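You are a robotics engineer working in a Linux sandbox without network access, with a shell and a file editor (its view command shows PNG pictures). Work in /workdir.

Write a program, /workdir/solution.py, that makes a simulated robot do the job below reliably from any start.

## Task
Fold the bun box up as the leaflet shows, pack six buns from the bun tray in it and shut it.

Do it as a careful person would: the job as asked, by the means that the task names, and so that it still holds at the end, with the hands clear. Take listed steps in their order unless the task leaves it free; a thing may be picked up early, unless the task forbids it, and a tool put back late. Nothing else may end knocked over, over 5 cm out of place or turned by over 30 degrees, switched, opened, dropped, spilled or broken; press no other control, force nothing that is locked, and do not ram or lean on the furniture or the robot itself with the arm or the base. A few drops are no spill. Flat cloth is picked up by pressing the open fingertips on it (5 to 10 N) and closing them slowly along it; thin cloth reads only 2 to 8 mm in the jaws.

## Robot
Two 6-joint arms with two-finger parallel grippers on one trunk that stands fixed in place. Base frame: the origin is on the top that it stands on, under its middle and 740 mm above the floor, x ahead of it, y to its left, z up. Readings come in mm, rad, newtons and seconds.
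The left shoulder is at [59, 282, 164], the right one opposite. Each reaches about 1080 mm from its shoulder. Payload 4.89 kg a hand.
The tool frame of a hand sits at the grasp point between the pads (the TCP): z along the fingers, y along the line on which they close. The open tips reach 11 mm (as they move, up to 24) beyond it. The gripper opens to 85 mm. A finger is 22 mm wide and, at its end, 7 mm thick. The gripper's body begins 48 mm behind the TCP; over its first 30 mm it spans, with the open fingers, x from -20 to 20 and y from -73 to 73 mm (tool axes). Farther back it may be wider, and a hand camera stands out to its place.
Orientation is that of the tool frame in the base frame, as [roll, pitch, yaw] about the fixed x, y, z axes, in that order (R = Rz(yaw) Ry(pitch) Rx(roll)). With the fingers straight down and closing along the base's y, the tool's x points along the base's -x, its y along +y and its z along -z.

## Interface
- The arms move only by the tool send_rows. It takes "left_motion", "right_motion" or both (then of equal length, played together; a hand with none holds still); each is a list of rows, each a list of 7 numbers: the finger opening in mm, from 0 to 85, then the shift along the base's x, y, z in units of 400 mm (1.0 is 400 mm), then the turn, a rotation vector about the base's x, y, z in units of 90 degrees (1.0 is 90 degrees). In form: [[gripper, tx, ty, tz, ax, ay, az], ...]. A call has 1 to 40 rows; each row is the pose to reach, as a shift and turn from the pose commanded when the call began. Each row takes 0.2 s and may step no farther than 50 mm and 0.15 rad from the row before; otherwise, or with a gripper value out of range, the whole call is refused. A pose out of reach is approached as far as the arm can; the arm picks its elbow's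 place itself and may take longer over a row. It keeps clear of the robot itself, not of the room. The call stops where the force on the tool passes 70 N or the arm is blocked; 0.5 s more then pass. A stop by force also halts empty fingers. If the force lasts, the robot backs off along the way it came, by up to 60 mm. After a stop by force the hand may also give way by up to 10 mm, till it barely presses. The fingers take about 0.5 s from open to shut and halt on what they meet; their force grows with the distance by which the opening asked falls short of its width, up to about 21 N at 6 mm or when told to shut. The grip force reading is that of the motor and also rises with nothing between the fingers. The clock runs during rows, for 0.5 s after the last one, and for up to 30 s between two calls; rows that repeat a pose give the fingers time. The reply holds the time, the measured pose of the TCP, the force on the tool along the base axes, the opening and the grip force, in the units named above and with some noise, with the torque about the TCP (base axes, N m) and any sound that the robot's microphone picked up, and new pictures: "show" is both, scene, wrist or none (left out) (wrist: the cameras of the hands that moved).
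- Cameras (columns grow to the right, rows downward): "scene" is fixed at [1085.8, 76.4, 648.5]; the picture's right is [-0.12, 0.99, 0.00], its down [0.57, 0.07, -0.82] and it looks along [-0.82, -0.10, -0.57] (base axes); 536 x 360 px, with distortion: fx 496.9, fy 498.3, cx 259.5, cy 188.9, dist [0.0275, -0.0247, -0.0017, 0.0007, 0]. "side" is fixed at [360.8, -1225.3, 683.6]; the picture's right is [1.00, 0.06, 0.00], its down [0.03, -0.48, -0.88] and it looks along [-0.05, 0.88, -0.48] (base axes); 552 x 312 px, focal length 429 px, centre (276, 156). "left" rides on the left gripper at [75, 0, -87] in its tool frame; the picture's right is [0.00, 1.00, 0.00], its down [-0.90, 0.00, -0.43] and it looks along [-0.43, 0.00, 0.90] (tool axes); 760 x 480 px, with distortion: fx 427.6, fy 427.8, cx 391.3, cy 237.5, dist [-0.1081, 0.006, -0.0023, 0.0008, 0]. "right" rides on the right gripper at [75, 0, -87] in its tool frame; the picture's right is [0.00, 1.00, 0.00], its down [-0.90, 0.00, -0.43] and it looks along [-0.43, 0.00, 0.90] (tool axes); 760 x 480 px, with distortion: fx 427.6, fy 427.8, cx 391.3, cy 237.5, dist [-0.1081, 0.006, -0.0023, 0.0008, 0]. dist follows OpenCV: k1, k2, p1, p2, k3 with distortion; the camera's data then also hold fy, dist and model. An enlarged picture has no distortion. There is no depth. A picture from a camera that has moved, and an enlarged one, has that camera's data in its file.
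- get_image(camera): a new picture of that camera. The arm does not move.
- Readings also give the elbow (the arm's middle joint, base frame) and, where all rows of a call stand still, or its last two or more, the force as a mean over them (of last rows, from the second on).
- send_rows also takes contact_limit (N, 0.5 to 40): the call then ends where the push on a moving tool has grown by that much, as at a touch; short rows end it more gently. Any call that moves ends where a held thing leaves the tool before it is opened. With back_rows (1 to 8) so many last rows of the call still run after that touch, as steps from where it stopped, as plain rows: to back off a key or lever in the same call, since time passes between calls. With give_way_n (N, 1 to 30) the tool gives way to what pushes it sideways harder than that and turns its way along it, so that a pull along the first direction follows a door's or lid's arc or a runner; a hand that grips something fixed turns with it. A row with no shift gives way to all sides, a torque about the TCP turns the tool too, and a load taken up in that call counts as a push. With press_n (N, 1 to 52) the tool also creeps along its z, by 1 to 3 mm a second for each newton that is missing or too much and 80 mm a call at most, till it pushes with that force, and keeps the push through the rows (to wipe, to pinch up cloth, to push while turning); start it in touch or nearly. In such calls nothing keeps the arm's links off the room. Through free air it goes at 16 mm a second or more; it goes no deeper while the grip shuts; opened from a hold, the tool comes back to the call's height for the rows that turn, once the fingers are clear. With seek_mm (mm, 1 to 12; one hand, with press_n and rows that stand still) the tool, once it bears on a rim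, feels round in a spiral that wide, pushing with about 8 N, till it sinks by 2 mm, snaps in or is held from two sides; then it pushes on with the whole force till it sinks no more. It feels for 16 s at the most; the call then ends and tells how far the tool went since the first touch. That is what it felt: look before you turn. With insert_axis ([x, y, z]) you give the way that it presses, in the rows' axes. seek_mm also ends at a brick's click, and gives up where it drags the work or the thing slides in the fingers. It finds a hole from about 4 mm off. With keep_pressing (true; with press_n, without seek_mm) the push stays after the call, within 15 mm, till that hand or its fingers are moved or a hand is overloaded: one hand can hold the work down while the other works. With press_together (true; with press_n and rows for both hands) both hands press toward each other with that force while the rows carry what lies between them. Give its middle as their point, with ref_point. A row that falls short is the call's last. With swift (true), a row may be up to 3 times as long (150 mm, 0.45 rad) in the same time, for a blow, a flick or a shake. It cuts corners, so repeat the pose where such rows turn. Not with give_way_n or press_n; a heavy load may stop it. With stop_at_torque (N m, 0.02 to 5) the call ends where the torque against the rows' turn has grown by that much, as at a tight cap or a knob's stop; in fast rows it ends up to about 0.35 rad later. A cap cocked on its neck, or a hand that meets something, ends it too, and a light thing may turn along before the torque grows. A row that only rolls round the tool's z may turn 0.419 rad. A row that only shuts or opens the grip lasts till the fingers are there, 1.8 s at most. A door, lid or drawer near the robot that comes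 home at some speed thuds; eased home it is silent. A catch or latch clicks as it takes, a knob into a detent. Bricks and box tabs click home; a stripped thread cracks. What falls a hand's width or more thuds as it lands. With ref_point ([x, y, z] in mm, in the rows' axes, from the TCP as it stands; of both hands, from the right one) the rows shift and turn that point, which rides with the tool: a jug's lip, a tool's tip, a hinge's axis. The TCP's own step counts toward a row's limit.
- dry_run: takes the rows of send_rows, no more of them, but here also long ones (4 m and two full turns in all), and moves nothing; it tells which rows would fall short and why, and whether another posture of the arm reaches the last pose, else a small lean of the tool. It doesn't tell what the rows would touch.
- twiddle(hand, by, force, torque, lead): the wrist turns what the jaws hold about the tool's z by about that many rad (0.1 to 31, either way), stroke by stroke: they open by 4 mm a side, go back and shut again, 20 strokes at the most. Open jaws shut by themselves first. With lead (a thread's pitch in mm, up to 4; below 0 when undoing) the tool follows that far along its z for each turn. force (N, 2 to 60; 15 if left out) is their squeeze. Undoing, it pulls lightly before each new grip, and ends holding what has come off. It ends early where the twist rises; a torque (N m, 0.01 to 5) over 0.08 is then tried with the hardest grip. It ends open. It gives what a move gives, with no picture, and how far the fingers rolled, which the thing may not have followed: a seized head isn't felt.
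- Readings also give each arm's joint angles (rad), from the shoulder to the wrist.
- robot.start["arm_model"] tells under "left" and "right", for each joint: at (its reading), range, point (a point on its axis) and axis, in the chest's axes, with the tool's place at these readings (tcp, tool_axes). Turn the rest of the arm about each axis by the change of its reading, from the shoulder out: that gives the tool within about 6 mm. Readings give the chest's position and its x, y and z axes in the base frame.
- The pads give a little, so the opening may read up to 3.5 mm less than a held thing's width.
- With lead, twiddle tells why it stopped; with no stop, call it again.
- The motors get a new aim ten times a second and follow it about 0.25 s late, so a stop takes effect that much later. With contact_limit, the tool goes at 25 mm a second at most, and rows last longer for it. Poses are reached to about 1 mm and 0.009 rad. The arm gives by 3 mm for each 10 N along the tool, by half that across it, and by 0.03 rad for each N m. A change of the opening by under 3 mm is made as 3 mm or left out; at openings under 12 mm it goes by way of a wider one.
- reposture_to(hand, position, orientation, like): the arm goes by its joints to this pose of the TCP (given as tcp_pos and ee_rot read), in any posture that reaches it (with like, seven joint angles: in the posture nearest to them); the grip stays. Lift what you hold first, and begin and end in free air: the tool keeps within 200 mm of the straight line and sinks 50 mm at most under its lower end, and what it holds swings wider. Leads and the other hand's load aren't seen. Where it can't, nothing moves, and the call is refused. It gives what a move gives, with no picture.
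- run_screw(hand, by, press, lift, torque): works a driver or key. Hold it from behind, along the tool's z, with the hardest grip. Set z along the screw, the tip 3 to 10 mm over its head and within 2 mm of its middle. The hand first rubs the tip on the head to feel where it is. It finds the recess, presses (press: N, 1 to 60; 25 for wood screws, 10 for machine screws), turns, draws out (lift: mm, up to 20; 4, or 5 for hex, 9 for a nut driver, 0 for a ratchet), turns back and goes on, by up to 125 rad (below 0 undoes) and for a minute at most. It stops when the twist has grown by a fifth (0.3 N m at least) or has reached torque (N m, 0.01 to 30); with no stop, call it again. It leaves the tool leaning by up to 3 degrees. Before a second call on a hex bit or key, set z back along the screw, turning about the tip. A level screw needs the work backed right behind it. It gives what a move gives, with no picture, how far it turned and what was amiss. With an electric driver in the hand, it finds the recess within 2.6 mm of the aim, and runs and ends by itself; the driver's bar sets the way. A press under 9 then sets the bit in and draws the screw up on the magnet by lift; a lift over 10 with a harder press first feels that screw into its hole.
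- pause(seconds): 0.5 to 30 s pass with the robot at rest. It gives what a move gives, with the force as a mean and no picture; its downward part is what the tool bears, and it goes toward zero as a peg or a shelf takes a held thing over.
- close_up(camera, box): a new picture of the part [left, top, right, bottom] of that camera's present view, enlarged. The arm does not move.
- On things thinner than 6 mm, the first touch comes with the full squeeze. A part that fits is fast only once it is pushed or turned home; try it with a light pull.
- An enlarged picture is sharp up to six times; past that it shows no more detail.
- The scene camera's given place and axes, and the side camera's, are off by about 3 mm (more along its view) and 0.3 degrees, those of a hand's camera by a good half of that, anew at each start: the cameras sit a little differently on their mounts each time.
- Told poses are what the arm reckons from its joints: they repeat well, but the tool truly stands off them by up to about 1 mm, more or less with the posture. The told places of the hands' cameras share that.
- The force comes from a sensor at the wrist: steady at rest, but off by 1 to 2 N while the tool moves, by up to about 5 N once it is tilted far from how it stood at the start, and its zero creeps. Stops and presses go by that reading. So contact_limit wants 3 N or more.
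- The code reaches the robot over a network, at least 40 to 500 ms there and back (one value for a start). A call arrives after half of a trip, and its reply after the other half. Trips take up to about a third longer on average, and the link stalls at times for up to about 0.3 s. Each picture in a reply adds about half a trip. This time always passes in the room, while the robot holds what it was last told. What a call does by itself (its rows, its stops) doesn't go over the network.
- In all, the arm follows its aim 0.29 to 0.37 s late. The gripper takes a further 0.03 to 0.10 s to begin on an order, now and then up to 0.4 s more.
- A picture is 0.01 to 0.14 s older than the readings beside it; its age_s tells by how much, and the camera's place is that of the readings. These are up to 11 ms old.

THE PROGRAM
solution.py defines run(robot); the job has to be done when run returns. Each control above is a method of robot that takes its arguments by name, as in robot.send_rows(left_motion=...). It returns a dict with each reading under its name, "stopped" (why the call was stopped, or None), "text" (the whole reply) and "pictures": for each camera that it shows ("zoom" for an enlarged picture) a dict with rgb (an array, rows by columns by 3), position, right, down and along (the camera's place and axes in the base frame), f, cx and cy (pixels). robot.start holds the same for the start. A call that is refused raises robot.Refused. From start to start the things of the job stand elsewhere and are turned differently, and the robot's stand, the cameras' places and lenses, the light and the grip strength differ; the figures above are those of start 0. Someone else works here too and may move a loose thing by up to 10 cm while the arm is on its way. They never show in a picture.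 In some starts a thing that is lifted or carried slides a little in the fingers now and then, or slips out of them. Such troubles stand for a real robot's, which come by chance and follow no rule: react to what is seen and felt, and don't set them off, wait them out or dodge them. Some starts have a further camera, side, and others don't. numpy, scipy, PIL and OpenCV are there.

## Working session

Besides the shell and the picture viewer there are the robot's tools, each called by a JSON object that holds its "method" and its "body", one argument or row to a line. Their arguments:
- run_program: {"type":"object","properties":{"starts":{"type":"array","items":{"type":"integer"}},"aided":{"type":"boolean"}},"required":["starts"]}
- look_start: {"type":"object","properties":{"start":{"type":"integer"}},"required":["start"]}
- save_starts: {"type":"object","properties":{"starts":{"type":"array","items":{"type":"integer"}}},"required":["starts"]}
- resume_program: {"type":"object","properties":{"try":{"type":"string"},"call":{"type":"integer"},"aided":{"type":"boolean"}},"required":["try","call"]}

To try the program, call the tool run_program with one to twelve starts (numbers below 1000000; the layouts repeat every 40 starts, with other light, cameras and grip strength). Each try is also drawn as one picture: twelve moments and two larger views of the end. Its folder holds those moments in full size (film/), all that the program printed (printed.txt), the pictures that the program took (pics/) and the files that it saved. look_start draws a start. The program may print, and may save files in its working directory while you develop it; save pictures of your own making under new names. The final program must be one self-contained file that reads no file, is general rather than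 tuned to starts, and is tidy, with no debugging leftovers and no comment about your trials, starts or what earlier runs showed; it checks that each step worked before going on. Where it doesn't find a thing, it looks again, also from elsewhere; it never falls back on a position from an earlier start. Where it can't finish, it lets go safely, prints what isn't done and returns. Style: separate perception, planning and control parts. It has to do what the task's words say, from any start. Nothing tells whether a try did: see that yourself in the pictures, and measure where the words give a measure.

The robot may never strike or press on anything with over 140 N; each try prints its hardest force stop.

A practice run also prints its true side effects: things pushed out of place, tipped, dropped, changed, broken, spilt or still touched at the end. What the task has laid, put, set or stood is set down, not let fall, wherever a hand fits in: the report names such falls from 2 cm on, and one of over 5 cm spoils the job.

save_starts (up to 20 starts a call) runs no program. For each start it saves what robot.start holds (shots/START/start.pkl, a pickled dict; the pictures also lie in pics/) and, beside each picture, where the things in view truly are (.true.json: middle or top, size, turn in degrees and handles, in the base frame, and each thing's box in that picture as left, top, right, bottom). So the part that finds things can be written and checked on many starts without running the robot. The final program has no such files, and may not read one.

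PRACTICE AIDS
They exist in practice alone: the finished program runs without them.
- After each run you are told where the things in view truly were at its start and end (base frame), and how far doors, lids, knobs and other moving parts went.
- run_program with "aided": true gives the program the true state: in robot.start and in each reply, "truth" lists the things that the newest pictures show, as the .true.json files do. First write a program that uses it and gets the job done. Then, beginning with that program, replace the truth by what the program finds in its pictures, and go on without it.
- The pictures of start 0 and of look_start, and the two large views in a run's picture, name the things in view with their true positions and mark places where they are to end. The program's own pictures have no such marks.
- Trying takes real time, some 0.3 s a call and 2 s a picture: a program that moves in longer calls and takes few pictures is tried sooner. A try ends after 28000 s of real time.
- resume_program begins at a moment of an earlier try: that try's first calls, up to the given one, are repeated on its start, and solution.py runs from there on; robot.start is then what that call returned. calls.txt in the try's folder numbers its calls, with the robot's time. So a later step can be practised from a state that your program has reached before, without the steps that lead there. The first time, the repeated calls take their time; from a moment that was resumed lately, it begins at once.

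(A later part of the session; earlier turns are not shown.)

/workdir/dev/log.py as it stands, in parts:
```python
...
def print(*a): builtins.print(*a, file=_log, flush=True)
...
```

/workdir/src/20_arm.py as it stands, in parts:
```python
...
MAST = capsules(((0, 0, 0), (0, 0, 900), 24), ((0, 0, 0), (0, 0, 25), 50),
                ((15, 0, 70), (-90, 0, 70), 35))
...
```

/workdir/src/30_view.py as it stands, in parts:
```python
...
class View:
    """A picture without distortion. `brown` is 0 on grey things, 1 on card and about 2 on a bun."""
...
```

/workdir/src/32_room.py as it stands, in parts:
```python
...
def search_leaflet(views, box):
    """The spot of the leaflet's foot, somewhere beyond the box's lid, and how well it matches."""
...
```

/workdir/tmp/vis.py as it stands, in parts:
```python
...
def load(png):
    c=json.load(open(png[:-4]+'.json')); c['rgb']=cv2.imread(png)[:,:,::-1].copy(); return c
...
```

```bash
cd /workdir; cat src/40_room.py src/42_ways.py src/44_plan.py
```

```text
# ---------------------------------------------------------------- planning: the room

TABLE_DEPTH = 890
ARMS_APART = 8


def grown(group, by):
    return group._replace(r=group.r + by)


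def lying(spot, group):
    return Capsules(to_world(spot, group.a), to_world(spot, group.b), group.r)


def rectangle_distance(spot, points, middle, half):
    beyond = abs(to_local(spot, points)[..., :2] - middle) - half
    return norm(np.maximum(beyond, 0)) + np.minimum(beyond.max(-1), 0)


def box_capsules(folds):
    """The edges and diagonals of the panels that stand off the table, in the box frame."""
    items = [((0, 0, -50), (0, 0, -50), 0)]
    for name, frame in panel_frames(folds).items():
        corners = on_panel(frame, PANELS[name].outline)
        if corners[:, 2].max() > 8 and name != 'rim':
            items += [(corners[i - 1], corners[i], 2) for i in range(len(corners))]
            items += [(corners[i], corners[i + 2], 2) for i in range(2)]
    return capsules(*items)


def box_points(*shapes):
    """Points along the box's edges in each of these shapes, in the box frame."""
    points = np.vstack([on_panel(frame, np.vstack([along_outline(PANELS[name].outline, 35)[0],
                                                   PANELS[name].outline]))
                        for folds in shapes for name, frame in panel_frames(folds).items()])
    return points[np.unique(np.round(points / (12, 12, 45) + (0, 0, 0.4)), axis=0,
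                            return_index=True)[1]]


class Room:
    """What the arms and the box have to keep clear of. A margin below 0 is too close."""

    def __init__(self, edge, leaflet, tray, buns):
        self.edge, self.leaflet, self.tray, self.buns = edge, leaflet, tray, buns
        across = LEAFLET_HALF_WIDTH - 10
        self.board = lying(leaflet, capsules(*[(*on_leaflet([(-across, v), (across, v)]), 42)
                                               for v in np.linspace(20, LEAFLET_LENGTH - 15, 6)]))

    def inside(self, points):
        """How far points lie in from the table's front edge."""
        return to_local(self.edge, points)[..., 1]

    def low_things(self, but=None):
        rim = vec(*(TRAY_HALF - 4), 6) * [(1, 1, 1), (1, -1, 1), (-1, -1, 1), (-1, 1, 1)]
        rim = lying(self.tray, capsules(*[(rim[i - 1], rim[i], 11) for i in range(4)]))
        buns = [(bun + 10 * UP, bun + 10 * UP, BUN_RADIUS + 3)
                for bun in self.buns if bun is not but]
        return join(rim, capsules(*buns)) if buns else rim

    def arm_margin(self, arm, things=None):
        """`things` are what the hand may not touch; the tray and its buns if left out."""
        body = arm.body
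        depth = np.maximum(self.inside(body.a), self.inside(body.b)) + body.r
        height = (np.minimum(body.a[..., 2], body.b[..., 2]) - body.r)[..., WRIST:FINGERS]
        fixed = join(grown(MAST, 10), grown(PEDESTAL[other(arm.hand)], 20), self.board)
        return np.minimum.reduce([
            arm.own_margin() - 6, TABLE_DEPTH - 15 - depth.max(-1), height.min(-1),
            clearance(body, fixed),
            clearance(some(body, slice(HAND, None)), things or self.low_things())])

    def box_margin(self, spots, points):
        """The margin of the box's points at each of the spots. Flat card slides under the robot."""
        at = dot(yaw_matrix(spots[:, 2])[:, None], points[:, None]) + (spots * (1, 1, 0))[:, None]
        margins = [rectangle_distance(self.tray, at, 0, TRAY_HALF) - 8,
                   rectangle_distance(self.leaflet, at, (0, 100), (LEAFLET_HALF_WIDTH, 100)) - 25,
                   TABLE_DEPTH - 20 - self.inside(at)]
        raised = at[:, points[:, 2] > 5]
        if raised.size:
            high = raised[..., 2]
            margins += [norm(raised[..., :2]) - 60,
                        norm(raised[..., :2] - (-60, 0)) - np.where(high > 30, 70, 0)]
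            margins += [norm(raised[..., :2] - base[:2]) - np.where(high > 90, 215, 88)
                        for base in SHOULDER.values()]
        return np.min([margin.min(1) for margin in margins], 0)

    def support(self, spots, points):
        """How far the outermost of these points of the box frame lies inside the table's edge."""
        at = dot(yaw_matrix(spots[:, 2])[:, None], np.asarray(points, float)[..., None, :])
        return self.inside(at + (spots * (1, 1, 0))[:, None]).min(-1)
# ---------------------------------------------------------------- planning: the ways of the hands
# Each class below is one way for a hand to do one step, in the box frame. Its `poses` mark out
# the room that the hand needs; the first of them hovers over the start.

HOVER = 175
STANDING = {'wall': 91, 'ear': 86, 'wing': 92, 'flap': 54}


def hover(pose, height=HOVER):
    return pose._replace(p=vec(*pose.p[:2], max(height, pose.p[2])))


def leaning(toward, degrees):
    """The way that the fingers point when the hand leans toward a side."""
    return DOWN * cos(degrees) - toward * sin(degrees)


class Way:
    poses = None
    cost = 0
    bears = np.zeros((1, 3))  # points that need the table under them
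    line = None  # a point on the line along which the hand pushes, and the line's normal
    touch = None  # where the fingertip comes down, and the card's edge beside it


class Swing(Way):
    """A shut fingertip bears on the free edge of a flat panel and swings it round its crease."""

    def __init__(self, name, radius, peak, offset, closing, lean):
        self.out, self.radius, self.peak = PANELS[name].out, radius, peak
        along = np.cross(UP, self.out)
        self.crease = self.out * PANELS[name].hinge + offset + 1.3 * UP
        self.R = tool_axes(leaning(along, lean), turn(UP, closing) @ along)
        deep, wide = (11, 7) if closing % 180 == 0 else (7, 11)
        self.corner = (self.R[:, 2] * tip_reach(0) - self.out * deep
                       + np.sign(lean) * wide * leaning(along, lean - 90))
        edge = self.crease + self.out * radius
        self.start = self.bearing(edge + 8 * self.out + 4 * UP)
        self.poses = stack([hover(self.start), self.start, self.at(60, radius),
                            self.at(peak, radius), hover(self.at(100, radius + 12))])
        self.cost = 3 * abs(lean) + 25 * (closing % 180 > 0)
        self.bears, self.line = self.crease[None], (self.crease, along)
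        self.touch = (edge + (8 + deep) * self.out, edge)

    def bearing(self, point):
        """The pose with the fingertip's leading lower corner at a point."""
        return Pose(point - self.corner, self.R, 0)

    def at(self, angle, radius):
        return self.bearing(self.crease + radius * (self.out * cos(angle) + UP * sin(angle))
                            + 1.3 * (self.out * sin(angle) - UP * cos(angle)))


class FrontSwing(Swing):
    """The front wall is swung up and its top rolled over; the jaws then pinch the inner wall in."""

    def __init__(self, offset, closing):
        super().__init__('front', 105.5, 90, offset, closing, 0)
        self.cost, self.x = 0, offset[0]
        self.poses = stack([hover(self.start), self.start, self.at(50, 105), self.at(90, 105),
                            self.rolled_over(80), self.jaws(-82, -29, 57), self.jaws(-77, -50, 4),
                            hover(self.jaws(-77, -50, 4))])

    def jaws(self, outer, inner, height, gap=None):
        """The pose with the pads at these two places along y."""
        wide = inner - outer
        return Pose(vec(self.x, (outer + inner) / 2, height + tip_reach(wide)), self.R,
                    wide if gap is None else gap)

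    def raised(self, angle):
        return shifted(self.at(angle, 105.5 - angle / 45), 2.5 * Y)

    def rolled_over(self, angle, gap=0):
        radius = 52 - angle / 22.5
        inner = -78.5 + radius * sin(angle) - 1.5 * cos(angle)
        return self.jaws(inner - gap, inner, 52.5 + radius * cos(angle) + 1.5 * sin(angle))


class BackSwing(Swing):
    """A fingertip in the flap's crease swings the lid and the back wall up as one."""

    def __init__(self, offset, closing):
        super().__init__('back', 190, 106, offset, closing, 0)
        self.start = self.bearing(self.crease + 226 * Y + 4 * UP)
        self.poses = stack([hover(self.start), self.start, self.at(0, 188), self.at(45, 187),
                            self.at(80, 186), self.at(106, 185), hover(self.at(50, 215), 260)])
        self.bears = np.array([self.crease, self.crease - 100 * Y])
        self.line, self.touch = None, (self.crease + 208 * Y, self.crease + 190 * Y)

    def at(self, angle, radius):
        back = turn(X, -np.interp(angle, (10, 45), (0, 20)))
        corner = super().at(angle, radius).p + self.corner
        return Pose(corner - back @ self.corner, back @ self.R, 0)


class EarPush(Way):
    """The side of a shut fingertip turns an ear in, low down and past its place."""

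    BEHIND, PEAK, CLEAR = -62, 144, 68

    def __init__(self, sx, sy, flip):
        self.crease, self.out, self.inward = vec(99 * sx, 71 * sy, 9), sy * Y, -sx * X
        self.flip = flip
        self.poses = stack([hover(self.at(self.BEHIND))]
                           + [self.at(angle) for angle in (self.BEHIND, -20, 0, 20, 40, 60, 90, 144)]
                           + [hover(self.at(self.CLEAR))])

    def behind(self, angle):
        return self.out * sin(angle) - self.inward * cos(angle)

    def at(self, angle):
        normal = self.behind(angle)
        z = unit(DOWN - 0.1 * normal)
        R = tool_axes(z, np.cross(z, self.flip * self.behind(np.clip(angle, -20, 90))))
        beside = CARD / 2 + 11 * abs(normal @ R[:, 0]) + 7 * abs(normal @ R[:, 1])
        return tip_at(self.crease + 38 * self.behind(angle + 90) + beside * normal, R)


class LidPush(Way):
    """The open jaws straddle the lid: the rear finger lays it over, the front one tucks the flap."""

    def __init__(self, flip):
        self.R = tool_axes(DOWN, flip * Y)
        self.start = shifted(self.behind(42, 51, 122), 28 * Y)
        self.poses = stack([hover(self.start, 265), self.start, self.behind(90, 112, 125),
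                            self.behind(90, 160, 120), self.before(-57, 74), self.before(-150, 55),
                            hover(self.before(-100, 55))])
        self.bears = np.array([(x, y, 0) for x in (-90, 90) for y in (-90, 65)])

    def behind(self, wall, lid, radius):
        """The rear finger on the lid's outside; both angles are from the table."""
        tip = (vec(0, 74, 1.5) + 50.5 * vec(0, cos(wall), sin(wall))
               + radius * vec(0, cos(lid), sin(lid)) + 1.5 * vec(0, sin(lid), -cos(lid)))
        return tip_at(tip - 42.5 * Y, self.R, 85)

    def before(self, y, z):
        """The front finger's inner tip at this place."""
        return tip_at(vec(0, y + 42.5, z), self.R, 85)


class Hold(Way):
    """The shut fingertips press a flat panel down on the table."""

    def __init__(self, point, toward, lean, closing):
        self.point = vec(*point, CARD)
        self.down = tip_at(self.point, tool_axes(leaning(heading(toward), lean),
                                                 heading(toward + closing)))
        self.above = shifted(self.down, (8 + 11 * sin(lean)) * UP)
        self.poses = stack([hover(self.down, 125), self.down])
        self.cost, self.bears = abs(lean - 15), self.point[None]


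class Pinch(Way):
    """The jaws pinch a standing wall."""

    def __init__(self, point, across, lean, height=28):
        R = tool_axes(leaning(np.cross(UP, across), lean), across)
        self.down = tip_at(vec(*point, height), R)._replace(gap=36)
        self.poses = stack([hover(self.down, 125), self.down])
        self.cost = 2 * abs(lean)


class Backstop(Way):
    """The side of a shut fingertip stands behind the back wall."""

    def __init__(self, flip, back, lean):
        self.R = turn(X, -back) @ tool_axes(leaning(X, lean), flip * Y)
        self.poses = stack([hover(self.at(80), 150), self.at(45), self.at(-25)])
        self.cost = abs(lean) + back - 30

    def at(self, behind):
        return tip_at(vec(0, 82.5 + behind, 42), self.R)


class Step:
    """The ways to work and to hold for one step, and which of them go together."""

    def __init__(self, name, works, holds, before, after, between=()):
        self.name, self.works, self.after = name, works, {**before, **after}
        self.points = box_points(before, self.after, *({**before, **shape} for shape in between))
        walls = join(box_capsules(before), box_capsules(self.after))
        self.holds = [hold for hold in holds if not isinstance(hold, Hold)
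                      or clearance(hand_capsules(hold.poses), walls).min() > 6]
        self.holding = stack([hold.poses for hold in self.holds])
        holding = hand_capsules(self.holding)
        self.pairs = []
        for work in works:
            apart = [clearance(holding, hand_capsules(Pose(*pose))).min(1)
                     for pose in zip(*work.poses)]
            fits = np.min(apart, 0) > ARMS_APART
            if work.line:
                point, normal = work.line
                fits &= [abs((hold.point - point) @ normal) <= 31 for hold in self.holds]
            self.pairs.append(np.flatnonzero(fits))


def holds_at(xs, ys):
    return [Hold(point, toward, lean, closing) for point in itertools.product(xs, ys)
            for toward in range(0, 360, 45) for lean in (12, 24, 36)
            for closing in range(0, 360, 90)]


def swings(name, radius, peak, offsets):
    return [Swing(name, radius, peak, offset, closing, lean) for offset in offsets
            for closing in (0, 180) for lean in (0, -18, 18)]


def front_pinches(height=28):
    return [Pinch((x, -70.5), flip * Y, lean, height)
            for x in (0, -45, 45) for flip in (1, -1) for lean in (0, -25, 25)]


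def make_step(name, folds):
    """The step that folds this panel when the box has these folds."""
    words = name.split()
    sx, kind = SIDES.get(words[0]), words[-1]
    if kind == 'wall':
        ears = {f'{words[0]} {end} ear': -33 for end in ENDS}
        return Step(name, swings(name, 51.5, 160, [y * Y for y in (0, -35, 35)]),
                    holds_at((-55 * sx, -30 * sx), (-30, 0, 30)), folds,
                    {name: STANDING[kind], **ears}, [{name: 10}, {name: 50}])
    if kind == 'ear':
        return Step(name, [EarPush(sx, ENDS[words[1]], flip) for flip in (1, -1)],
                    holds_at((-50 * sx, 0, 50 * sx), (-40, 30, 100)), folds, {name: STANDING[kind]})
    if kind == 'front':
        return Step(name, [FrontSwing(x * X, closing) for x in (0, -15, 15) for closing in (90, 270)],
                    holds_at((-30, 0, 30), (25, 35)), folds,
                    {'front': 90, 'rim': 85, 'inner': 95}, [{name: 5}, {name: 50}])
    if kind == 'wing':
        return Step(name, swings(name, 43.5, 155, [y * Y for y in (205, 220)]),
                    holds_at((-50 * sx, -25 * sx), (180, 200, 220)), folds,
                    {name: STANDING[kind]}, [{name: 10}])
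    if kind == 'flap':
        return Step(name, swings(name, 42.5, 106, [x * X for x in (0, -35, 35)]),
                    holds_at((-30, 0, 30), (160, 175)), folds, {name: STANDING[kind]}, [{name: 10}])
    if kind == 'back':
        return Step(name, [BackSwing(x * X, closing) for x in (0, -30, 30) for closing in (0, 180)],
                    front_pinches(), folds, {'back': 42, 'lid': 10}, [{name: 5}, {name: 25}])
    return Step(name, [LidPush(flip) for flip in (1, -1)],
                [Backstop(flip, back, lean) for flip in (1, -1) for back in (30, 42)
                 for lean in (0, -25, 25)], folds, {'back': 89, 'lid': 90, 'flap': 88})
# ---------------------------------------------------------------- planning: where the box goes

Choice = namedtuple('Choice', 'cost step index hand work hold')
Carry = namedtuple('Carry', 'hand grip path')

STEADY = [(0, -10, 0), (0, 50, 0)]  # the box's weight bears between these points


def tight(margin):
    """The cost of a narrow margin."""
    return 4 * np.maximum(20 - margin, 0)


def rows_of(pose, index):
    return Pose(*(field[index] for field in pose))


def arm_rows(arm, index):
    return Capsules(arm.body.a[index], arm.body.b[index], arm.body.r)


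def each_placed(spots, pose):
    """Like placed, but with poses of their own for each spot."""
    M = yaw_matrix(spots[:, 2])[:, None]
    return Pose(dot(M, pose.p[..., None, :]) + (spots * (1, 1, 0))[:, None], M @ pose.R, pose.gap)


def work_margin(room, spots, hand, work):
    """The margin of one arm that goes one way, with the box at each of the spots."""
    margin = room.support(spots, work.bears) - 12
    if work.touch:
        finger, edge = (room.support(spots, [point]) for point in work.touch)
        margin = np.minimum(margin, 4 * np.maximum(finger - 4, -8 - np.maximum(finger, edge)))
    for part in (slice(2), slice(2, None)):
        open_ = np.flatnonzero(margin > 0)
        if len(open_):
            arm = Arm(hand, placed(spots[open_], rows_of(work.poses, part)))
            margin[open_] = np.minimum(margin[open_], room.arm_margin(arm).min(1))
    return margin


def choose(room, step, spots, costs, spare, random, tries=2500):
    """The cheapest way to do a step with the box at one of the spots, or None."""
    place = room.box_margin(spots, step.points)
    usable = np.flatnonzero(place > spare - 5)
    best = None
    for hand in HANDS if len(usable) else ():
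        options = []
        for w, work in enumerate(step.works):
            margin = work_margin(room, spots[usable], hand, work)
            options += [(s, w, m) for s, m in zip(usable, margin) if m > spare and len(step.pairs[w])]
        if not options:
            continue
        s, w, margin = (np.array(column) for column in zip(*options))
        each = max(1, tries // len(options))
        o, h = np.transpose([(i, k) for i in range(len(options))
                             for k in random.permutation(step.pairs[w[i]])[:each]])
        holder = Arm(other(hand), each_placed(spots[s[o]], rows_of(step.holding, h)))
        bears = np.array([hold.bears[0] for hold in step.holds])[h, None]
        held = np.minimum(room.arm_margin(holder).min(1), room.support(spots[s[o]], bears) - 25)
        keep = np.flatnonzero(held > spare)
        if not len(keep):
            continue
        o, h, margin = o[keep], h[keep], np.minimum(margin[o[keep]], held[keep])
        worker = Arm(hand, each_placed(spots[s], stack([step.works[k].poses for k in w])))
        holding = arm_rows(holder, keep)
        for i, j in [(0, 0)] + [(i, -1) for i in range(worker.roll.shape[1])]:
            open_ = np.flatnonzero(margin > spare)
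            apart = clearance(arm_rows(worker, (o[open_], i)),
                              Capsules(holding.a[open_, j], holding.b[open_, j], holding.r))
            margin[open_] = np.minimum(margin[open_], apart - ARMS_APART)
        for k in np.flatnonzero(margin > spare):
            work, hold, spot = step.works[w[o[k]]], step.holds[h[k]], s[o[k]]
            cost = costs[spot] + work.cost + hold.cost + tight(min(margin[k], place[spot] + 10))
            if not best or cost < best.cost:
                best = Choice(cost, step, spot, hand, work, hold)
    return best


class Moves:
    """The spots that the box can be slid to from where it lies, and the way to each."""

    CELL = vec(25, 25, 5)

    def __init__(self, room, spot, folds, grips):
        turns = range(-36, 36) if grips else [0]
        cells = np.array(list(itertools.product(range(-18, 19), range(-18, 19), turns)))
        spots = spot + cells * self.CELL
        home = ~cells.any(1)
        margin = room.support(spots, STEADY) - 40
        margin[norm(spots[:, :2]) > 700] = -99
        points = box_points(folds)
        for part in np.array_split(np.flatnonzero(margin > -20), 20):
            margin[part] = np.minimum(margin[part], room.box_margin(spots[part], points))
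        keep = (margin > min(0, margin[home][0] - 1)) | home
        cells, self.spots, margin = cells[keep], spots[keep], margin[keep]
        self.home = np.flatnonzero(home[keep])[0]
        self.links = self.link(cells)
        near = np.isfinite(self.spread(margin * 0 + 99)[0])
        self.options = []
        for hand, grip in grips or [(None, None)]:
            free = np.where(near, np.maximum(margin, 1), -1)
            if grip:
                if room.arm_margin(Arm(hand, placed(spot, grip.poses))).min() < 0:
                    continue
                arm = Arm(hand, placed(self.spots[near], grip.down))
                free[near] = np.minimum(free[near], room.arm_margin(arm))
            cost, before = self.spread(free)
            self.options.append((cost + (grip.cost if grip else 0), before, hand, grip))
        self.costs = np.min([option[0] for option in self.options] or [margin + np.inf], 0)

    def link(self, cells):
        """The pairs of neighbouring cells, and how far they lie apart."""
        cells = cells - cells.min(0) + 1
        number = np.full(cells.max(0) + 2, -1)
        number[tuple(cells.T)] = np.arange(len(cells))
        links = []
        for way in itertools.product((-1, 0, 1), repeat=3):
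            ahead = number[tuple((cells + way).T)]
            there = np.flatnonzero(ahead >= 0)
            links.append((there, ahead[there], 0 * there + norm(self.CELL * way * (1, 1, 3))))
        return [np.concatenate(column) for column in zip(*links)]

    def spread(self, margin):
        one, two, length = self.links
        free = margin[two] > 0
        weights = length[free] * (1 + tight(margin[two[free]]) / 40)
        graph = csr_matrix((weights, (one[free], two[free])), (len(margin),) * 2)
        return dijkstra(graph, indices=self.home, return_predecessors=True)

    def carry(self, index):
        _, before, hand, grip = min(self.options, key=lambda option: option[0][index])
        path = [index]
        while path[-1] != self.home:
            path.append(before[path[-1]])
        return Carry(hand, grip, self.spots[path[::-1]])


def grips_of(folds):
    """The ways to take the box by a standing wall, with the hand for each."""
    if folds.get('inner'):
        ways = [Pinch((0, -70.5), flip * Y, 0) for flip in (1, -1)]
    else:
        ways = []
    ways += [Pinch((98.5 * sx, 0), flip * X, 0) for side, sx in SIDES.items()
             if folds.get(f'{side} wall') for flip in (1, -1)]
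    return list(itertools.product(HANDS, ways))


def plan_step(room, spot, folds, steps, random):
    """One of the steps and the way to do it; with a carry, if the box has to be moved first."""
    here = [choose(room, step, spot[None], [0], 0, random) for step in steps]
    here = min(filter(None, here), key=lambda choice: choice.cost, default=None)
    if here and here.cost < 120:
        return here, None
    moves = Moves(room, spot, folds, grips_of(folds))
    order = np.argsort(moves.costs)[:np.isfinite(moves.costs).sum()]
    order = order[random.random(len(order)) < 250 / np.arange(1, len(order) + 1) ** 0.8]
    costs = 100 + moves.costs[order] / 4
    best, index = here, None
    for part in np.array_split(np.arange(len(order)), 1 + len(order) // 150):
        if not len(part) or best and best.cost < costs[part[0]] + 40:
            break
        for step in steps:
            choice = choose(room, step, moves.spots[order[part]], costs[part], 5, random)
            if choice and (not best or choice.cost < best.cost):
                best, index = choice, order[part[choice.index]]
    if not best:
        raise Trouble(f'no room to fold the {steps[0].name}')
    return best, None if index is None else moves.carry(index)
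```

```bash
cd /workdir; cat src/30_view.py src/32_room.py; cat dev/s2.py; cat runs/044_start0/calls.txt; ls runs/044_start0 runs/044_start0/*/; cat runs/044_start0/printed.txt
```

```text
# ---------------------------------------------------------------- perception

CARD_TINT = vec(0.17, 0.26)  # log(red / green) and log(green / blue) of the card; a bun has twice that


class View:
    """A picture without distortion. `brown` is 0 on grey things, 1 on card and about 2 on a bun."""

    def __init__(self, picture, blockers, error):
        self.origin = vec(*picture['position'])
        self.axes = np.column_stack([picture[key] for key in ('right', 'down', 'along')])
        self.focal = vec(picture['f'], picture.get('fy', picture['f']))
        self.centre = vec(picture['cx'], picture['cy'])
        self.blockers, self.error = blockers, error
        rgb = np.float32(picture['rgb'])
        if picture.get('dist') is not None:
            K = np.diag([*self.focal, 1])
            K[:2, 2] = self.centre
            rgb = cv2.undistort(rgb, K, vec(*picture['dist']))
        self.size = vec(*rgb.shape[1::-1])
        logs = np.log(cv2.GaussianBlur(rgb, (0, 0), 0.7) + 6)
        self.light = logs.mean(2)
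        tint = logs[..., :2] - logs[..., 1:]
        lit = tint[self.light > np.log(70)]
        low, high = np.percentile(lit.sum(1), (10, 35))
        tint -= np.median(lit[(lit.sum(1) >= low) & (lit.sum(1) <= high)], 0)
        self.brown = np.float32(np.minimum(tint.sum(2) / CARD_TINT.sum(),
                                           tint[..., 0] / CARD_TINT[0] + 0.4))

    def project(self, points, mount=np.zeros(6)):
        """Pixels of points; mount shifts and turns the camera in its own axes."""
        p = (points - self.origin) @ self.axes - mount[:3]
        p = p - np.cross(np.radians(mount[3:]), p)
        return p[..., :2] / np.maximum(p[..., 2:], 10) * self.focal + self.centre

    def frames(self, pixels):
        return ((pixels > 3) & (pixels < self.size - 4)).all(-1)

    def sees(self, points):
        """Which points are in the picture and not hidden by the robot."""
        seen = self.frames(self.project(points)) & ((points - self.origin) @ self.axes[:, 2] > 30)
        ends = points[seen][:, None]
        rays = Capsules(ends * 0 + self.origin, ends, vec(0))
        seen[seen] = clearance(rays, self.blockers) > 4
        return seen

    def from_above(self, image, height, step):
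        """An image as it lies on a level plane, and where it shows that plane."""
        seen = np.uint8(self.sees(table_grid(height, 10)))
        pixels = self.project(table_grid(height, step))
        seen = cv2.resize(cv2.erode(seen, None), pixels.shape[1::-1]) > 0
        return sample(image, pixels), seen & self.frames(pixels)


TABLE_LOW, TABLE_HIGH = vec(-500, -800), vec(900, 800)


def table_grid(height, step):
    """Points over the robot's surroundings, indexed by x and y."""
    x, y = np.meshgrid(*(np.arange(low + step / 2, high, step)
                         for low, high in zip(TABLE_LOW, TABLE_HIGH)), indexing='ij')
    return np.stack([x, y, 0 * x + height], -1)


def sample(image, pixels):
    pixels = np.float32(np.clip(pixels, -9, 9999))
    return cv2.remap(image, pixels[..., 0], pixels[..., 1], cv2.INTER_LINEAR,
                     borderMode=cv2.BORDER_REPLICATE)


def box_solids(spot, folds):
    """The corners of each panel."""
    return [to_world(spot, np.vstack([on_panel(frame, PANELS[name].outline, level)
                                      for level in (0, CARD)]))
            for name, frame in panel_frames(folds).items()]


def filled(shape, clouds):
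    mask = np.zeros(shape, np.uint8)
    for cloud in clouds:
        hull = cv2.convexHull(np.int32(np.clip(cloud, -5000, 5000) * 8))
        cv2.fillConvexPoly(mask, hull, 1, shift=3)
    return mask


def search_box(views, folds, near=(200, 0), yaws=range(0, 360, 5)):
    """The spot at which the box's shape covers the card in the views best."""
    step, half = 5, 90
    maps = []
    for view in views:
        brown, seen = view.from_above(view.brown, CARD, step)
        maps.append(np.float32(np.clip(1 - 2.5 * abs(brown - 1), -1, 1) * seen))
    best = (-np.inf, None)
    for yaw in yaws:
        solids, score = box_solids((*near, yaw), folds), 0
        for view, card in zip(views, maps):
            eye = view.origin
            shadows = [eye + (s - eye) * (eye[2] - CARD) / np.maximum(eye[2] - s[:, 2:], 40)
                       for s in solids]
            inside = filled((2 * half + 1,) * 2, [(s[:, 1::-1] - near[::-1]) / step + half
                                                  for s in shadows])
            pattern = 2 * np.float32(inside) - cv2.dilate(inside, np.ones((11, 11)))
            score = score + cv2.filter2D(card, -1, pattern, borderType=cv2.BORDER_CONSTANT)
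        at = np.unravel_index(score.argmax(), score.shape)
        best = max(best, (score[at], (*(TABLE_LOW + (vec(*at) + 0.5) * step), yaw)))
    return vec(*best[1])


OUTLINES = {name: along_outline(panel.outline, 6) for name, panel in PANELS.items()}


def outline_points(spot, folds):
    """Points along the panels' edges: on the underside, on the top, and a little farther along."""
    parts = []
    for name, frame in panel_frames(folds).items():
        points, ways = OUTLINES[name]
        parts.append([on_panel(frame, points, 0), on_panel(frame, points, CARD),
                      on_panel(frame, points + ways, 0)])
    return to_world(spot, np.concatenate(parts, 1))


def silhouette(view, spot, folds, mount):
    """The edge points that stand against the background: level, index, pixel and outward normal."""
    points = outline_points(spot, folds)
    under, top, farther = pixels = view.project(points, mount)
    mask = filled(view.brown.shape, [view.project(s, mount) for s in box_solids(spot, folds)])
    index = np.tile(np.flatnonzero(view.sees(points[1])), 2)
    normal = unit(farther - under)[index, ::-1] * vec(1, -1)
    normal[len(index) // 2:] *= -1
    level = np.int_(dot((top - under)[index], normal) > 0)
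    at = pixels[level, index]
    if not len(at):
        return level, index, at, normal
    beside = at[:, None] + normal[:, None] * vec(2.5, 5, 8)[:, None]
    keep = (sample(mask, beside) == 0).all(1) & view.frames(beside).all(1)
    return level[keep], index[keep], at[keep], normal[keep]


def edge_offsets(view, at, normal, reach):
    """How far out along each normal the card ends, and whether it does so within reach."""
    steps = np.arange(-reach - 3, reach + 4.)
    line = at[:, None] + normal[:, None] * steps[:, None]
    brown = np.clip(sample(view.brown, line), 0, 1.2)
    inner, outer = (brown[:, :-6] + brown[:, 1:-5]) / 2, (brown[:, 5:-1] + brown[:, 6:]) / 2
    drop = (inner - outer) * (inner > 0.7) * (outer < 0.6) * view.frames(line[:, 3:-3])
    slope = brown[:, 2:-4] - brown[:, 4:-2]
    best = (drop * (1 + slope) * (1 - 0.3 * abs(steps[3:-3]) / reach)).argmax(1)
    rows = np.arange(len(at))
    window = brown[rows[:, None], best[:, None] + np.arange(1, 6)]
    share = (window - outer[rows, best, None]) / np.maximum(drop[rows, best, None], 0.1)
    return steps[best + 3] + share.sum(1) - 2.5, drop[rows, best] > 0.35


Fit = namedtuple('Fit', 'spot folds share error')


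def fit_box(views, spot, folds, loose, reaches=(24, 16, 8, 4, 3)):
    """Fits the box's silhouette to the views. `loose` tells how far each free fold may be off."""
    names, size = list(loose), 3 + len(loose)
    start = np.concatenate([spot, [folds.get(name, 0) for name in names], np.zeros(6 * len(views))])
    spread = np.concatenate([(40, 40, 15), list(loose.values())]
                            + [np.repeat((view.error, view.error / 10), 3) for view in views])
    state = start.copy()

    def shape(values):
        return values[:3], {**folds, **dict(zip(names, values[3:]))}

    for reach in reaches:
        nudged = [outline_points(*shape(state[:size] + 0.1 * e)) for e in np.eye(size)]
        points = outline_points(*shape(state[:size]))
        slopes, misses, wanted = [np.zeros((0, len(state)))], [np.zeros(0)], 0
        for i, view in enumerate(views):
            own = slice(size + 6 * i, size + 6 * i + 6)
            level, index, at, normal = silhouette(view, *shape(state[:size]), state[own])
            if not len(at):
                continue
            offset, found = edge_offsets(view, at, normal, reach)
            moved = [view.project(p[level, index], state[own]) for p in nudged]
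            moved += [view.project(points[level, index], state[own] + 0.1 * e) for e in np.eye(6)]
            slope = np.zeros((len(at), len(state)))
            slope[:, np.r_[:size, own]] = dot(np.array(moved) - at, normal).T / 0.1
            slopes.append(slope[found])
            misses.append(offset[found])
            wanted += len(at)
        slope, miss = np.vstack(slopes), np.concatenate(misses)
        change = np.zeros(len(state))
        for scale in (reach, reach / 2, reach / 4, reach / 4):
            weight = 1 / (1 + ((miss - slope @ change) / scale) ** 2) ** 2 / reach ** 2
            doubt = np.linalg.inv(slope.T * weight @ slope + np.diag(spread ** -2.))
            change = doubt @ (slope.T * weight @ miss + (start - state) / spread ** 2)
        state += change
    share = np.sum(abs(miss - slope @ change) < 2) / (wanted + 10)
    return Fit(*shape(state[:size]), share, np.sqrt(doubt[0, 0] + doubt[1, 1] + 4 * doubt[2, 2]))
def bun_map(views, step):
    """From above: 1 where the views show a bun, -1 where they show none, 0 where none sees."""
    total, count = 0, 0.2
    for view in views:
        brown, seen = view.from_above(view.brown, 20, step)
        total, count = total + np.clip(3 * (brown - 1.3), -1, 1) * seen, count + seen
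    return np.float32(total / count)


def bun_scores(views, step):
    """From above: up to 1 where a bun-coloured disc of a bun's size lies."""
    span = np.arange(-14, 15) * step
    radius = np.hypot(*np.meshgrid(span, span))
    disc, ring = radius < BUN_RADIUS - 2, abs(radius - BUN_RADIUS - 10) < 5
    pattern = 0.6 * disc / disc.sum() - 0.4 * ring / ring.sum()
    return cv2.filter2D(bun_map(views, step), -1, pattern)


def search_tray(views):
    """The tray's spot, from the pattern of its buns, and how clearly each bun shows."""
    step, best = 4, (-np.inf,)
    scores = bun_scores(views, step)
    for yaw in range(0, 180, 2):
        shifts = np.int_(np.round(to_world((0, 0, yaw), TRAY_PLACES)[:, :2] / step))
        each = np.array([np.roll(scores, -shift, (0, 1)) for shift in shifts])
        total = np.maximum(each, 0).sum(0)
        i, j = np.unravel_index(total.argmax(), total.shape)
        best = max(best, (total[i, j], i, j, yaw, list(each[:, i, j])))
    return vec(*(TABLE_LOW + (vec(*best[1:3]) + 0.5) * step), best[3]), vec(*best[4])


def find_buns(views, least=0.45):
    """The places of all buns that the views show."""
    step, buns = 3, []
    scores = bun_scores(views, step)
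    while scores.max() > least:
        i, j = np.unravel_index(scores.argmax(), scores.shape)
        buns.append(vec(*(TABLE_LOW + (vec(i, j) + 0.5) * step), 0))
        cv2.circle(scores, (int(j), int(i)), 14, -1, -1)
    return buns


# The middles of the leaflet's pictures, and of the white between them: across and up the board.
LEAFLET_PICTURES = [(u, v) for u in (-150, -50, 52, 153) for v in (135, 226)] + [
    (-148, 50), (-25, 47), (130, 45)]
LEAFLET_WHITE = [(u, v) for u in (-197, -101, 1, 103, 197) for v in (110, 185, 262)] + [
    (-88, 25), (-85, 75), (60, 25), (60, 65), (193, 45), (0, 292), (100, 292)]


def on_leaflet(points):
    u, v = np.transpose(points)
    return np.stack([u, v * sin(LEAFLET_LEAN), v * cos(LEAFLET_LEAN)], -1)


def search_leaflet(views, box):
    """The spot of the leaflet's foot, somewhere beyond the box's lid, and how well it matches."""
    marks = on_leaflet(LEAFLET_PICTURES + LEAFLET_WHITE)
    pictures = len(LEAFLET_PICTURES)
    browns = [cv2.GaussianBlur(np.clip(view.brown, 0, 1), (0, 0), 2) for view in views]

    def scores(spots):
        points = dot(yaw_matrix(spots[:, 2])[:, None], marks[:, None]) + (spots * vec(1, 1, 0))[:, None]
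        total = 0
        for view, brown in zip(views, browns):
            pixels = view.project(points)
            seen, value = view.frames(pixels), sample(brown, pixels)
            means = [(value * seen)[:, part].sum(1) / (seen[:, part].sum(1) + 1e-6)
                     for part in (slice(pictures), slice(pictures, None))]
            facing = dot(view.origin - spots * vec(1, 1, 0), heading(spots[:, 2] - 90)) > -150
            total = total + (means[0] - means[1]) * facing * np.minimum(
                seen[:, :pictures].sum(1), seen[:, pictures:].sum(1) / 2)
        return total

    grid = np.array(list(itertools.product(range(-500, 501, 20), range(200, 801, 20), [0])))
    spots = np.vstack([to_world(box, grid) + (box[2] + yaw) * UP for yaw in range(-60, 61, 5)])
    for size in (1, 0.4, 0.15):
        found = np.concatenate([scores(part) for part in np.array_split(spots, 4)])
        best = spots[np.argsort(-found)[:12]]
        spots = (best[:, None] + size * vec(10, 10, 2.5) * list(
            itertools.product((-1, 0, 1), repeat=3))).reshape(-1, 3)
    return best[0], found.max()


def search_table_edge(views, leaflet, on_table):
    """The table's front edge: the line that the views agree on at the table's height.

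    Gives a spot on the edge with y toward the wall, and how clearly the edge shows.
    """
    step, best = 2, (-np.inf, None)
    maps = []
    for view in views:
        light, seen = view.from_above(view.light, 0, step)
        brown = view.from_above(view.brown, 0, step)[0]
        bare = cv2.erode(np.uint8(seen & (brown < 0.6)), np.ones((7, 7)))
        maps.append(np.dstack([light / 0.06, brown / 0.15, bare]).astype(np.float32))
    along = np.arange(-700, 700, 8)
    for yaw in leaflet[2] + np.arange(-32, 32, 0.5):
        inward = heading(yaw + 90)
        foot = leaflet[:2] @ inward[:2]
        offsets = np.arange(foot - 720, min(foot - 480, np.min(on_table @ inward)), 2)
        if len(offsets) < 5:
            continue
        points = along[:, None] * heading(yaw) + offsets[:, None, None] * inward
        cells = ((points[..., :2] - TABLE_LOW) / step - 0.5)[..., ::-1]
        total = 0
        for view, image in zip(views, maps):
            strip = sample(image, cells)
            bare = strip[1:-1, :, 2] * np.all(cells[1:-1] > 0, -1)
            contrast = norm(cv2.blur((strip[2:] - strip[:-2])[..., :2], (9, 1)))
            votes = ((np.minimum(contrast, 1) - 0.4) * bare).sum(1)
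            total = total + cv2.dilate(votes, np.ones(1 + 2 * int(view.error))).ravel()
        best = max(best, (total.max(), (*(offsets[1 + total.argmax()] * inward[:2]), yaw)))
    return vec(*best[1]), best[0]
def run(robot):
    r = robot.start
    get = lambda h: Pose(vec(*r[h+'_tcp_pos']), Rotation.from_euler('xyz', r[h+'_ee_rot']).as_matrix(), 85.)
    def go(h, p, yaw=0, n=None, **kw):
        a = get(h); n = n or int(norm(p-a.p)/35)+1
        return robot.send_rows(**{h+'_motion': [[85., *map(float, (p-a.p)*t/400), 0, 0, yaw*t/90] for t in np.linspace(0, 1, n+1)[1:]]}, **kw)
    r = go('right', vec(450, -600, 350))
    def at(sw): return SHOULDER['left']+520*heading(sw)+133*heading(sw-90)+UP*140
    r = go('left', at(5))
    for sw in range(0, -66, -5):
        r = go('left', at(sw), -5, 4, **({'show': 'scene'} if sw in (-20, -65) else {}))
        print(sw, r['left_joint angles'][:2], r['stopped'], [l for l in r['text'].split('\n') if 'press' in l or 'heard' in l])
        if r['stopped']: break
    robot.get_image(camera='side')
1 3.1 s send_rows
2 4.7 s send_rows
3 6.4 s send_rows
4 8.2 s send_rows
5 10.0 s send_rows
6 11.8 s send_rows
7 13.6 s send_rows
8 15.6 s send_rows
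9 17.4 s send_rows
10 19.1 s send_rows
11 20.9 s send_rows
12 22.7 s send_rows
13 24.5 s send_rows
14 26.3 s send_rows
15 28.1 s send_rows
16 29.9 s send_rows
17 30.4 s get_image
runs/044_start0:
calls.txt
film
film.png
log.txt
pics
printed.txt
solution.py

runs/044_start0/film/:
00_0s.png
01_6s.png
02_6s.png
03_12s.png
04_14s.png
05_14s.png
06_19s.png
07_19s.png
08_25s.png
09_30s.png
10_30s.png
11_31s.png

runs/044_start0/pics/:
000_left.json
000_left.png
000_right.json
000_right.png
000_scene.json
000_scene.png
000_side.json
000_side.png
009_scene.json
009_scene.png
020_scene.json
020_scene.png
021_side.json
021_side.png
```

```bash
cd /workdir; cat tmp/mont.py; cat tmp/P.py; python3 - <<'E'
from PIL import Image
fs=['runs/044_start0/pics/000_scene.png','runs/044_start0/pics/009_scene.png','runs/044_start0/pics/020_scene.png','runs/044_start0/pics/000_side.png','runs/044_start0/pics/021_side.png']
ims=[Image.open(f).convert('RGB') for f in fs]
W=sum(i.width for i in ims[:3]); o=Image.new('RGB',(W,720))
x=0
for i in ims[:3]: o.paste(i,(x,0)); x+=i.width
x=0
for i in ims[3:]: o.paste(i,(x,360)); x+=i.width
o.save('tmp/m.png')
E
```

```text
import sys, cv2, numpy as np
def mont(files, out, cols=3, scale=1.0, labels=None):
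    ims=[]
    for i,f in enumerate(files):
        im=cv2.imread(f) if isinstance(f,str) else f.copy()
        if scale!=1: im=cv2.resize(im,None,fx=scale,fy=scale,interpolation=cv2.INTER_AREA if scale<1 else cv2.INTER_CUBIC)
        cv2.putText(im,str(labels[i] if labels else i),(4,16),0,0.55,(0,255,255),2)
        ims.append(im)
    H=max(i.shape[0] for i in ims);W=max(i.shape[1] for i in ims)
    rows=(len(ims)+cols-1)//cols
    M=np.zeros((rows*H,cols*W,3),np.uint8)
    for k,im in enumerate(ims):
        M[k//cols*H:k//cols*H+im.shape[0],k%cols*W:k%cols*W+im.shape[1]]=im
    cv2.imwrite(out,M)
if __name__=='__main__':
    fs=sys.argv[4:]
    mont(fs,sys.argv[1],int(sys.argv[2]),float(sys.argv[3]),[f.split('/')[-1][:-4] for f in fs])
import sys,pickle,glob,time,json
sys.path.insert(0,'/workdir/tmp')
def src(*fs):
    for f in fs: exec(compile(open(f).read(),f,'exec'),globals())
src(*[f for f in sorted(glob.glob('/workdir/src/*.py')) if f[13]<'5'])
np.set_printoptions(precision=1,suppress=True,linewidth=200)
from lay import layout
def pose_of(r,h): return Pose(vec(*r[h+'_tcp_pos']),Rotation.from_euler('xyz',r[h+'_ee_rot']).as_matrix(),max(0,r[h+'_finger_gap']))
def views_of(r,cams=('left','right','scene'),arms=None):
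    A={h:Arm(h,pose_of(arms or r,h)).body for h in HANDS};V=[]
    for c,p in r['pictures'].items():
        if c not in cams: continue
        B=join(MAST,*PEDESTAL.values(),*[some(A[h],np.r_[:WRIST,HAND+3:13]) if h==c else A[h] for h in HANDS])
        v=View(p,B,1.5 if c in HANDS else 4);v.rgb=p['rgb'];v.name=c
        K=np.diag([*v.focal,1]);K[:2,2]=v.centre
        if p.get('dist') is not None: v.rgb=cv2.undistort(p['rgb'],K,vec(*p['dist']))
        V.append(v)
    return V
def surveys():
    for d in sorted(glob.glob('/workdir/runs/*/survey.pkl')):
        n=int(d.split('start')[1].split('/')[0]);D=pickle.load(open(d,'rb'))
        yield n,D
def overlay(v,spot,folds):
    im=v.rgb[:,:,::-1].copy()
    l,i,at,n=silhouette(v,spot,folds,np.zeros(6))
    if len(at):
        o,f=edge_offsets(v,at,n,4)
        for p,k in zip(at,f): cv2.circle(im,tuple(np.int32(p*8)),8,(0,255,0) if k else (0,0,255),-1,shift=3)
    return im
```

View /workdir/tmp/m.png

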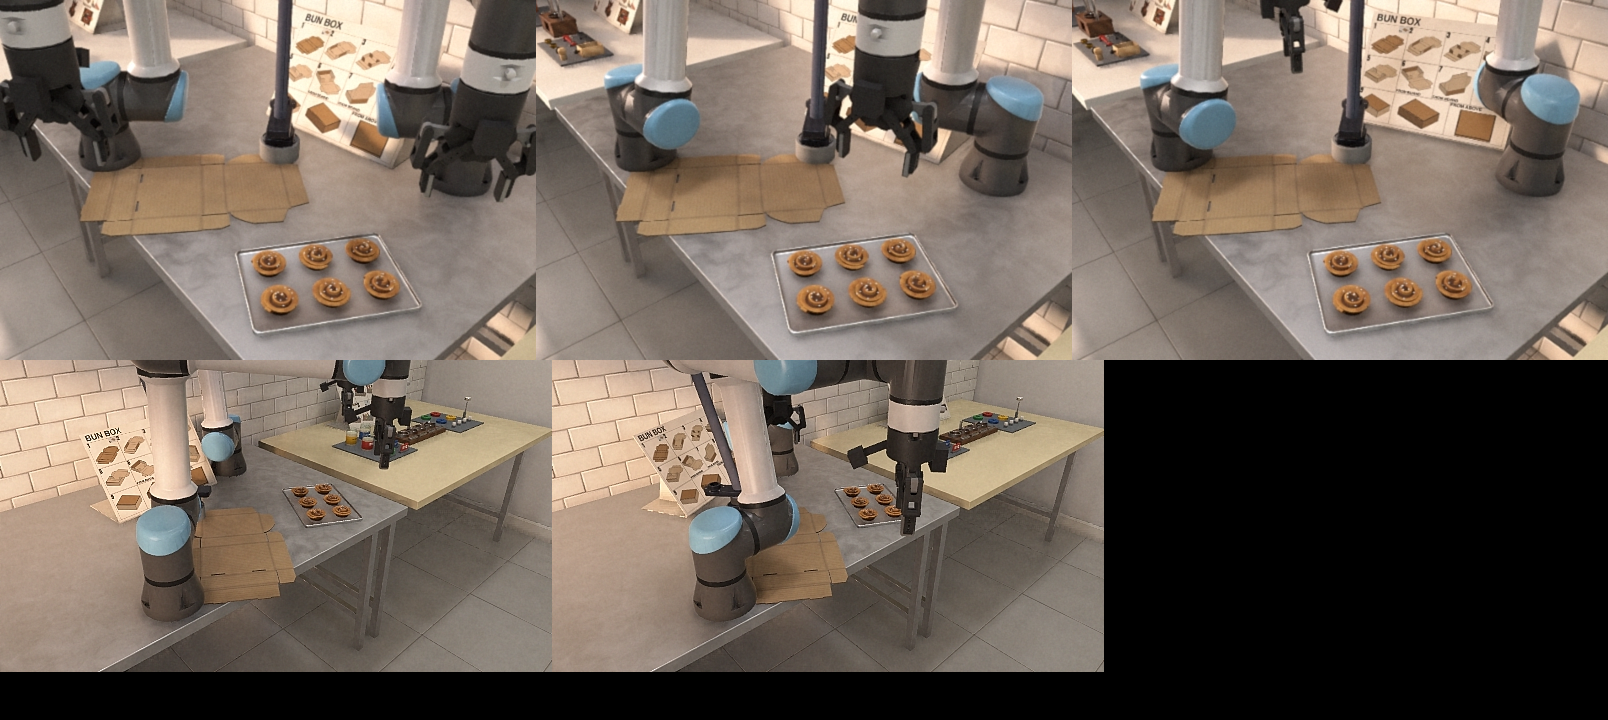

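View /workdir/runs/044_start0/film.png

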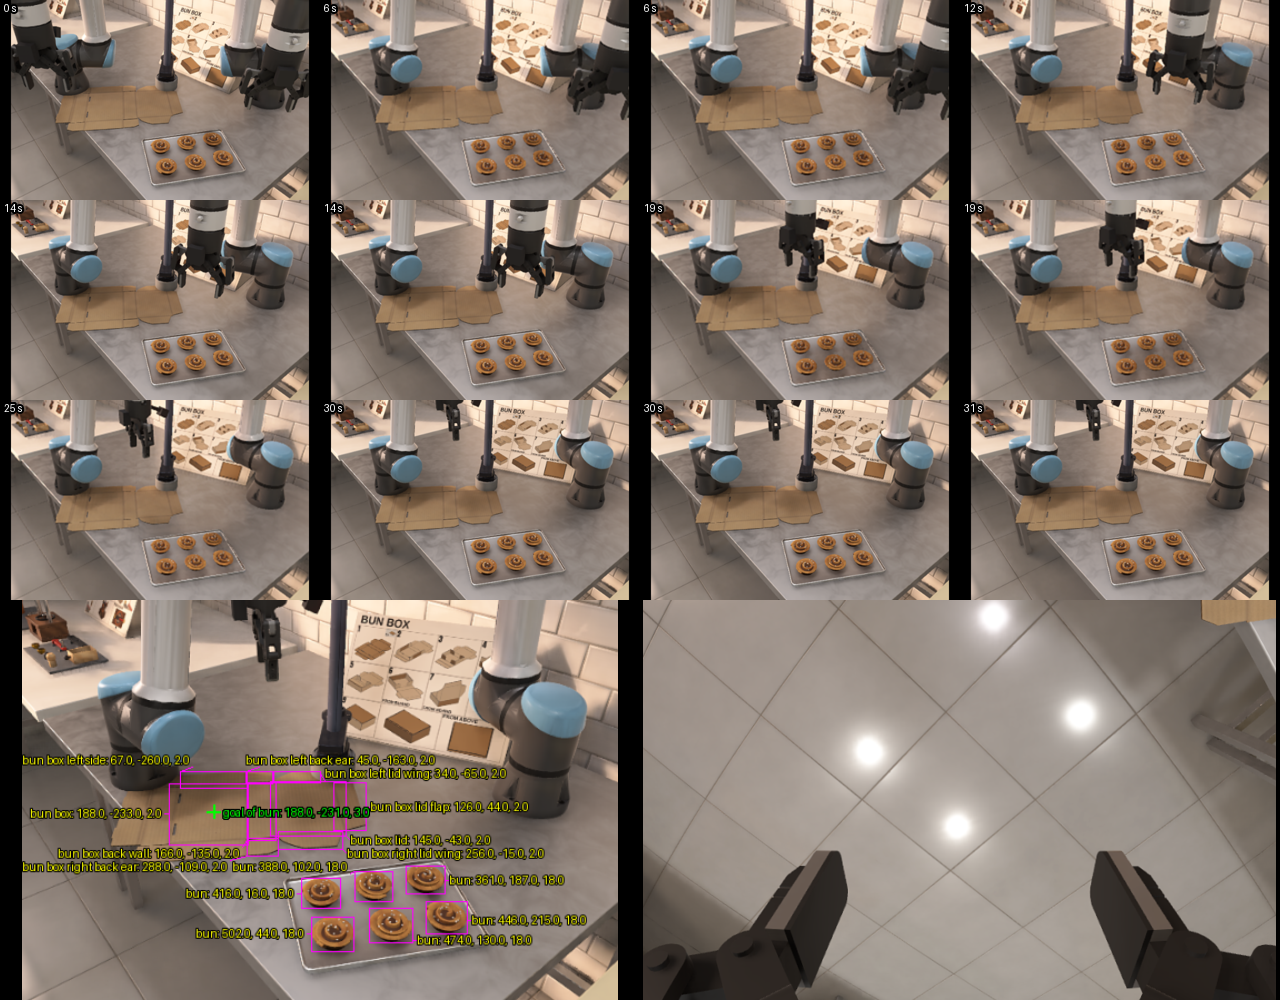

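```bash
cd /workdir; cat tmp/p5.py; cat > tmp/l3.py <<'E'
from P import *
W=pickle.load(open('tmp/worlds.pkl','rb'))
import cv2
def pic(f):
    j=json.load(open(f[:-4]+'.json')); j['rgb']=cv2.imread(f)[:,:,::-1]; return j
for s,fs in ((0,('000_scene','009_scene','020_scene','000_side','021_side')),(5,('000_scene','009_scene','020_scene'))):
    print(W[s] if not isinstance(W[s],dict) else {k:v for k,v in W[s].items() if k in('box','leaflet','edge')})
    for f in fs:
        p=pic(f'runs/044_start{s}/pics/{f}.png')
        if f=='000_scene': print({k:v for k,v in p.items() if k!='rgb'})
        v=View(p,MAST,4)
        print(s,f,search_leaflet([v],W[s]['box']))
E
cd /workdir; PYTHONPATH=tmp python3 tmp/l3.py
```

```text
from P import *
W=pickle.load(open('/workdir/tmp/worlds.pkl','rb'))
u,v=np.meshgrid(np.linspace(-215,215,44),np.linspace(0,310,32));B=on_leaflet(np.c_[u.ravel(),v.ravel()])
for i,w in W.items():
    P_=to_world(w['leaflet'],B);C=Capsules(P_,P_,0*P_[:,0]);out=[]
    for h in HANDS:
      row=[]
      for sw in(0,-15,-30,-45,-60,-75):
        sw*=SIDE[h];ahead=heading(sw);inw=SIDE[h]*np.cross(ahead,UP);b=SHOULDER[h]
        row.append(int(clearance(capsules((b+38*inw,b+138*inw,62),(b+138*inw,b+138*inw+425*(ahead*sin(15)+UP*cos(15)),52)),C)))
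      out.append(row)
    if min(min(out[0]),min(out[1]))<45: print(i,w['leaflet'],out[0] if min(out[0])<45 else ('R',out[1]),round(float(Arm('left',Pose(*w['start']['left'])).swing)))Traceback (most recent call last):
  File "/workdir/tmp/l3.py", line 1, in <module>
    from P import *
  File "/workdir/tmp/P.py", line 5, in <module>
    src(*[f for f in sorted(glob.glob('/workdir/src/*.py')) if f[13]<'5'])
    ~~~^^^^^^^^^^^^^^^^^^^^^^^^^^^^^^^^^^^^^^^^^^^^^^^^^^^^^^^^^^^^^^^^^^^
  File "/workdir/tmp/P.py", line 4, in src
    for f in fs: exec(compile(open(f).read(),f,'exec'),globals())
                 ~~~~^^^^^^^^^^^^^^^^^^^^^^^^^^^^^^^^^^^^^^^^^^^^
  File "/workdir/src/00_head.py", line 9, in <module>
    import cv2
ModuleNotFoundError: No module named 'cv2'
```

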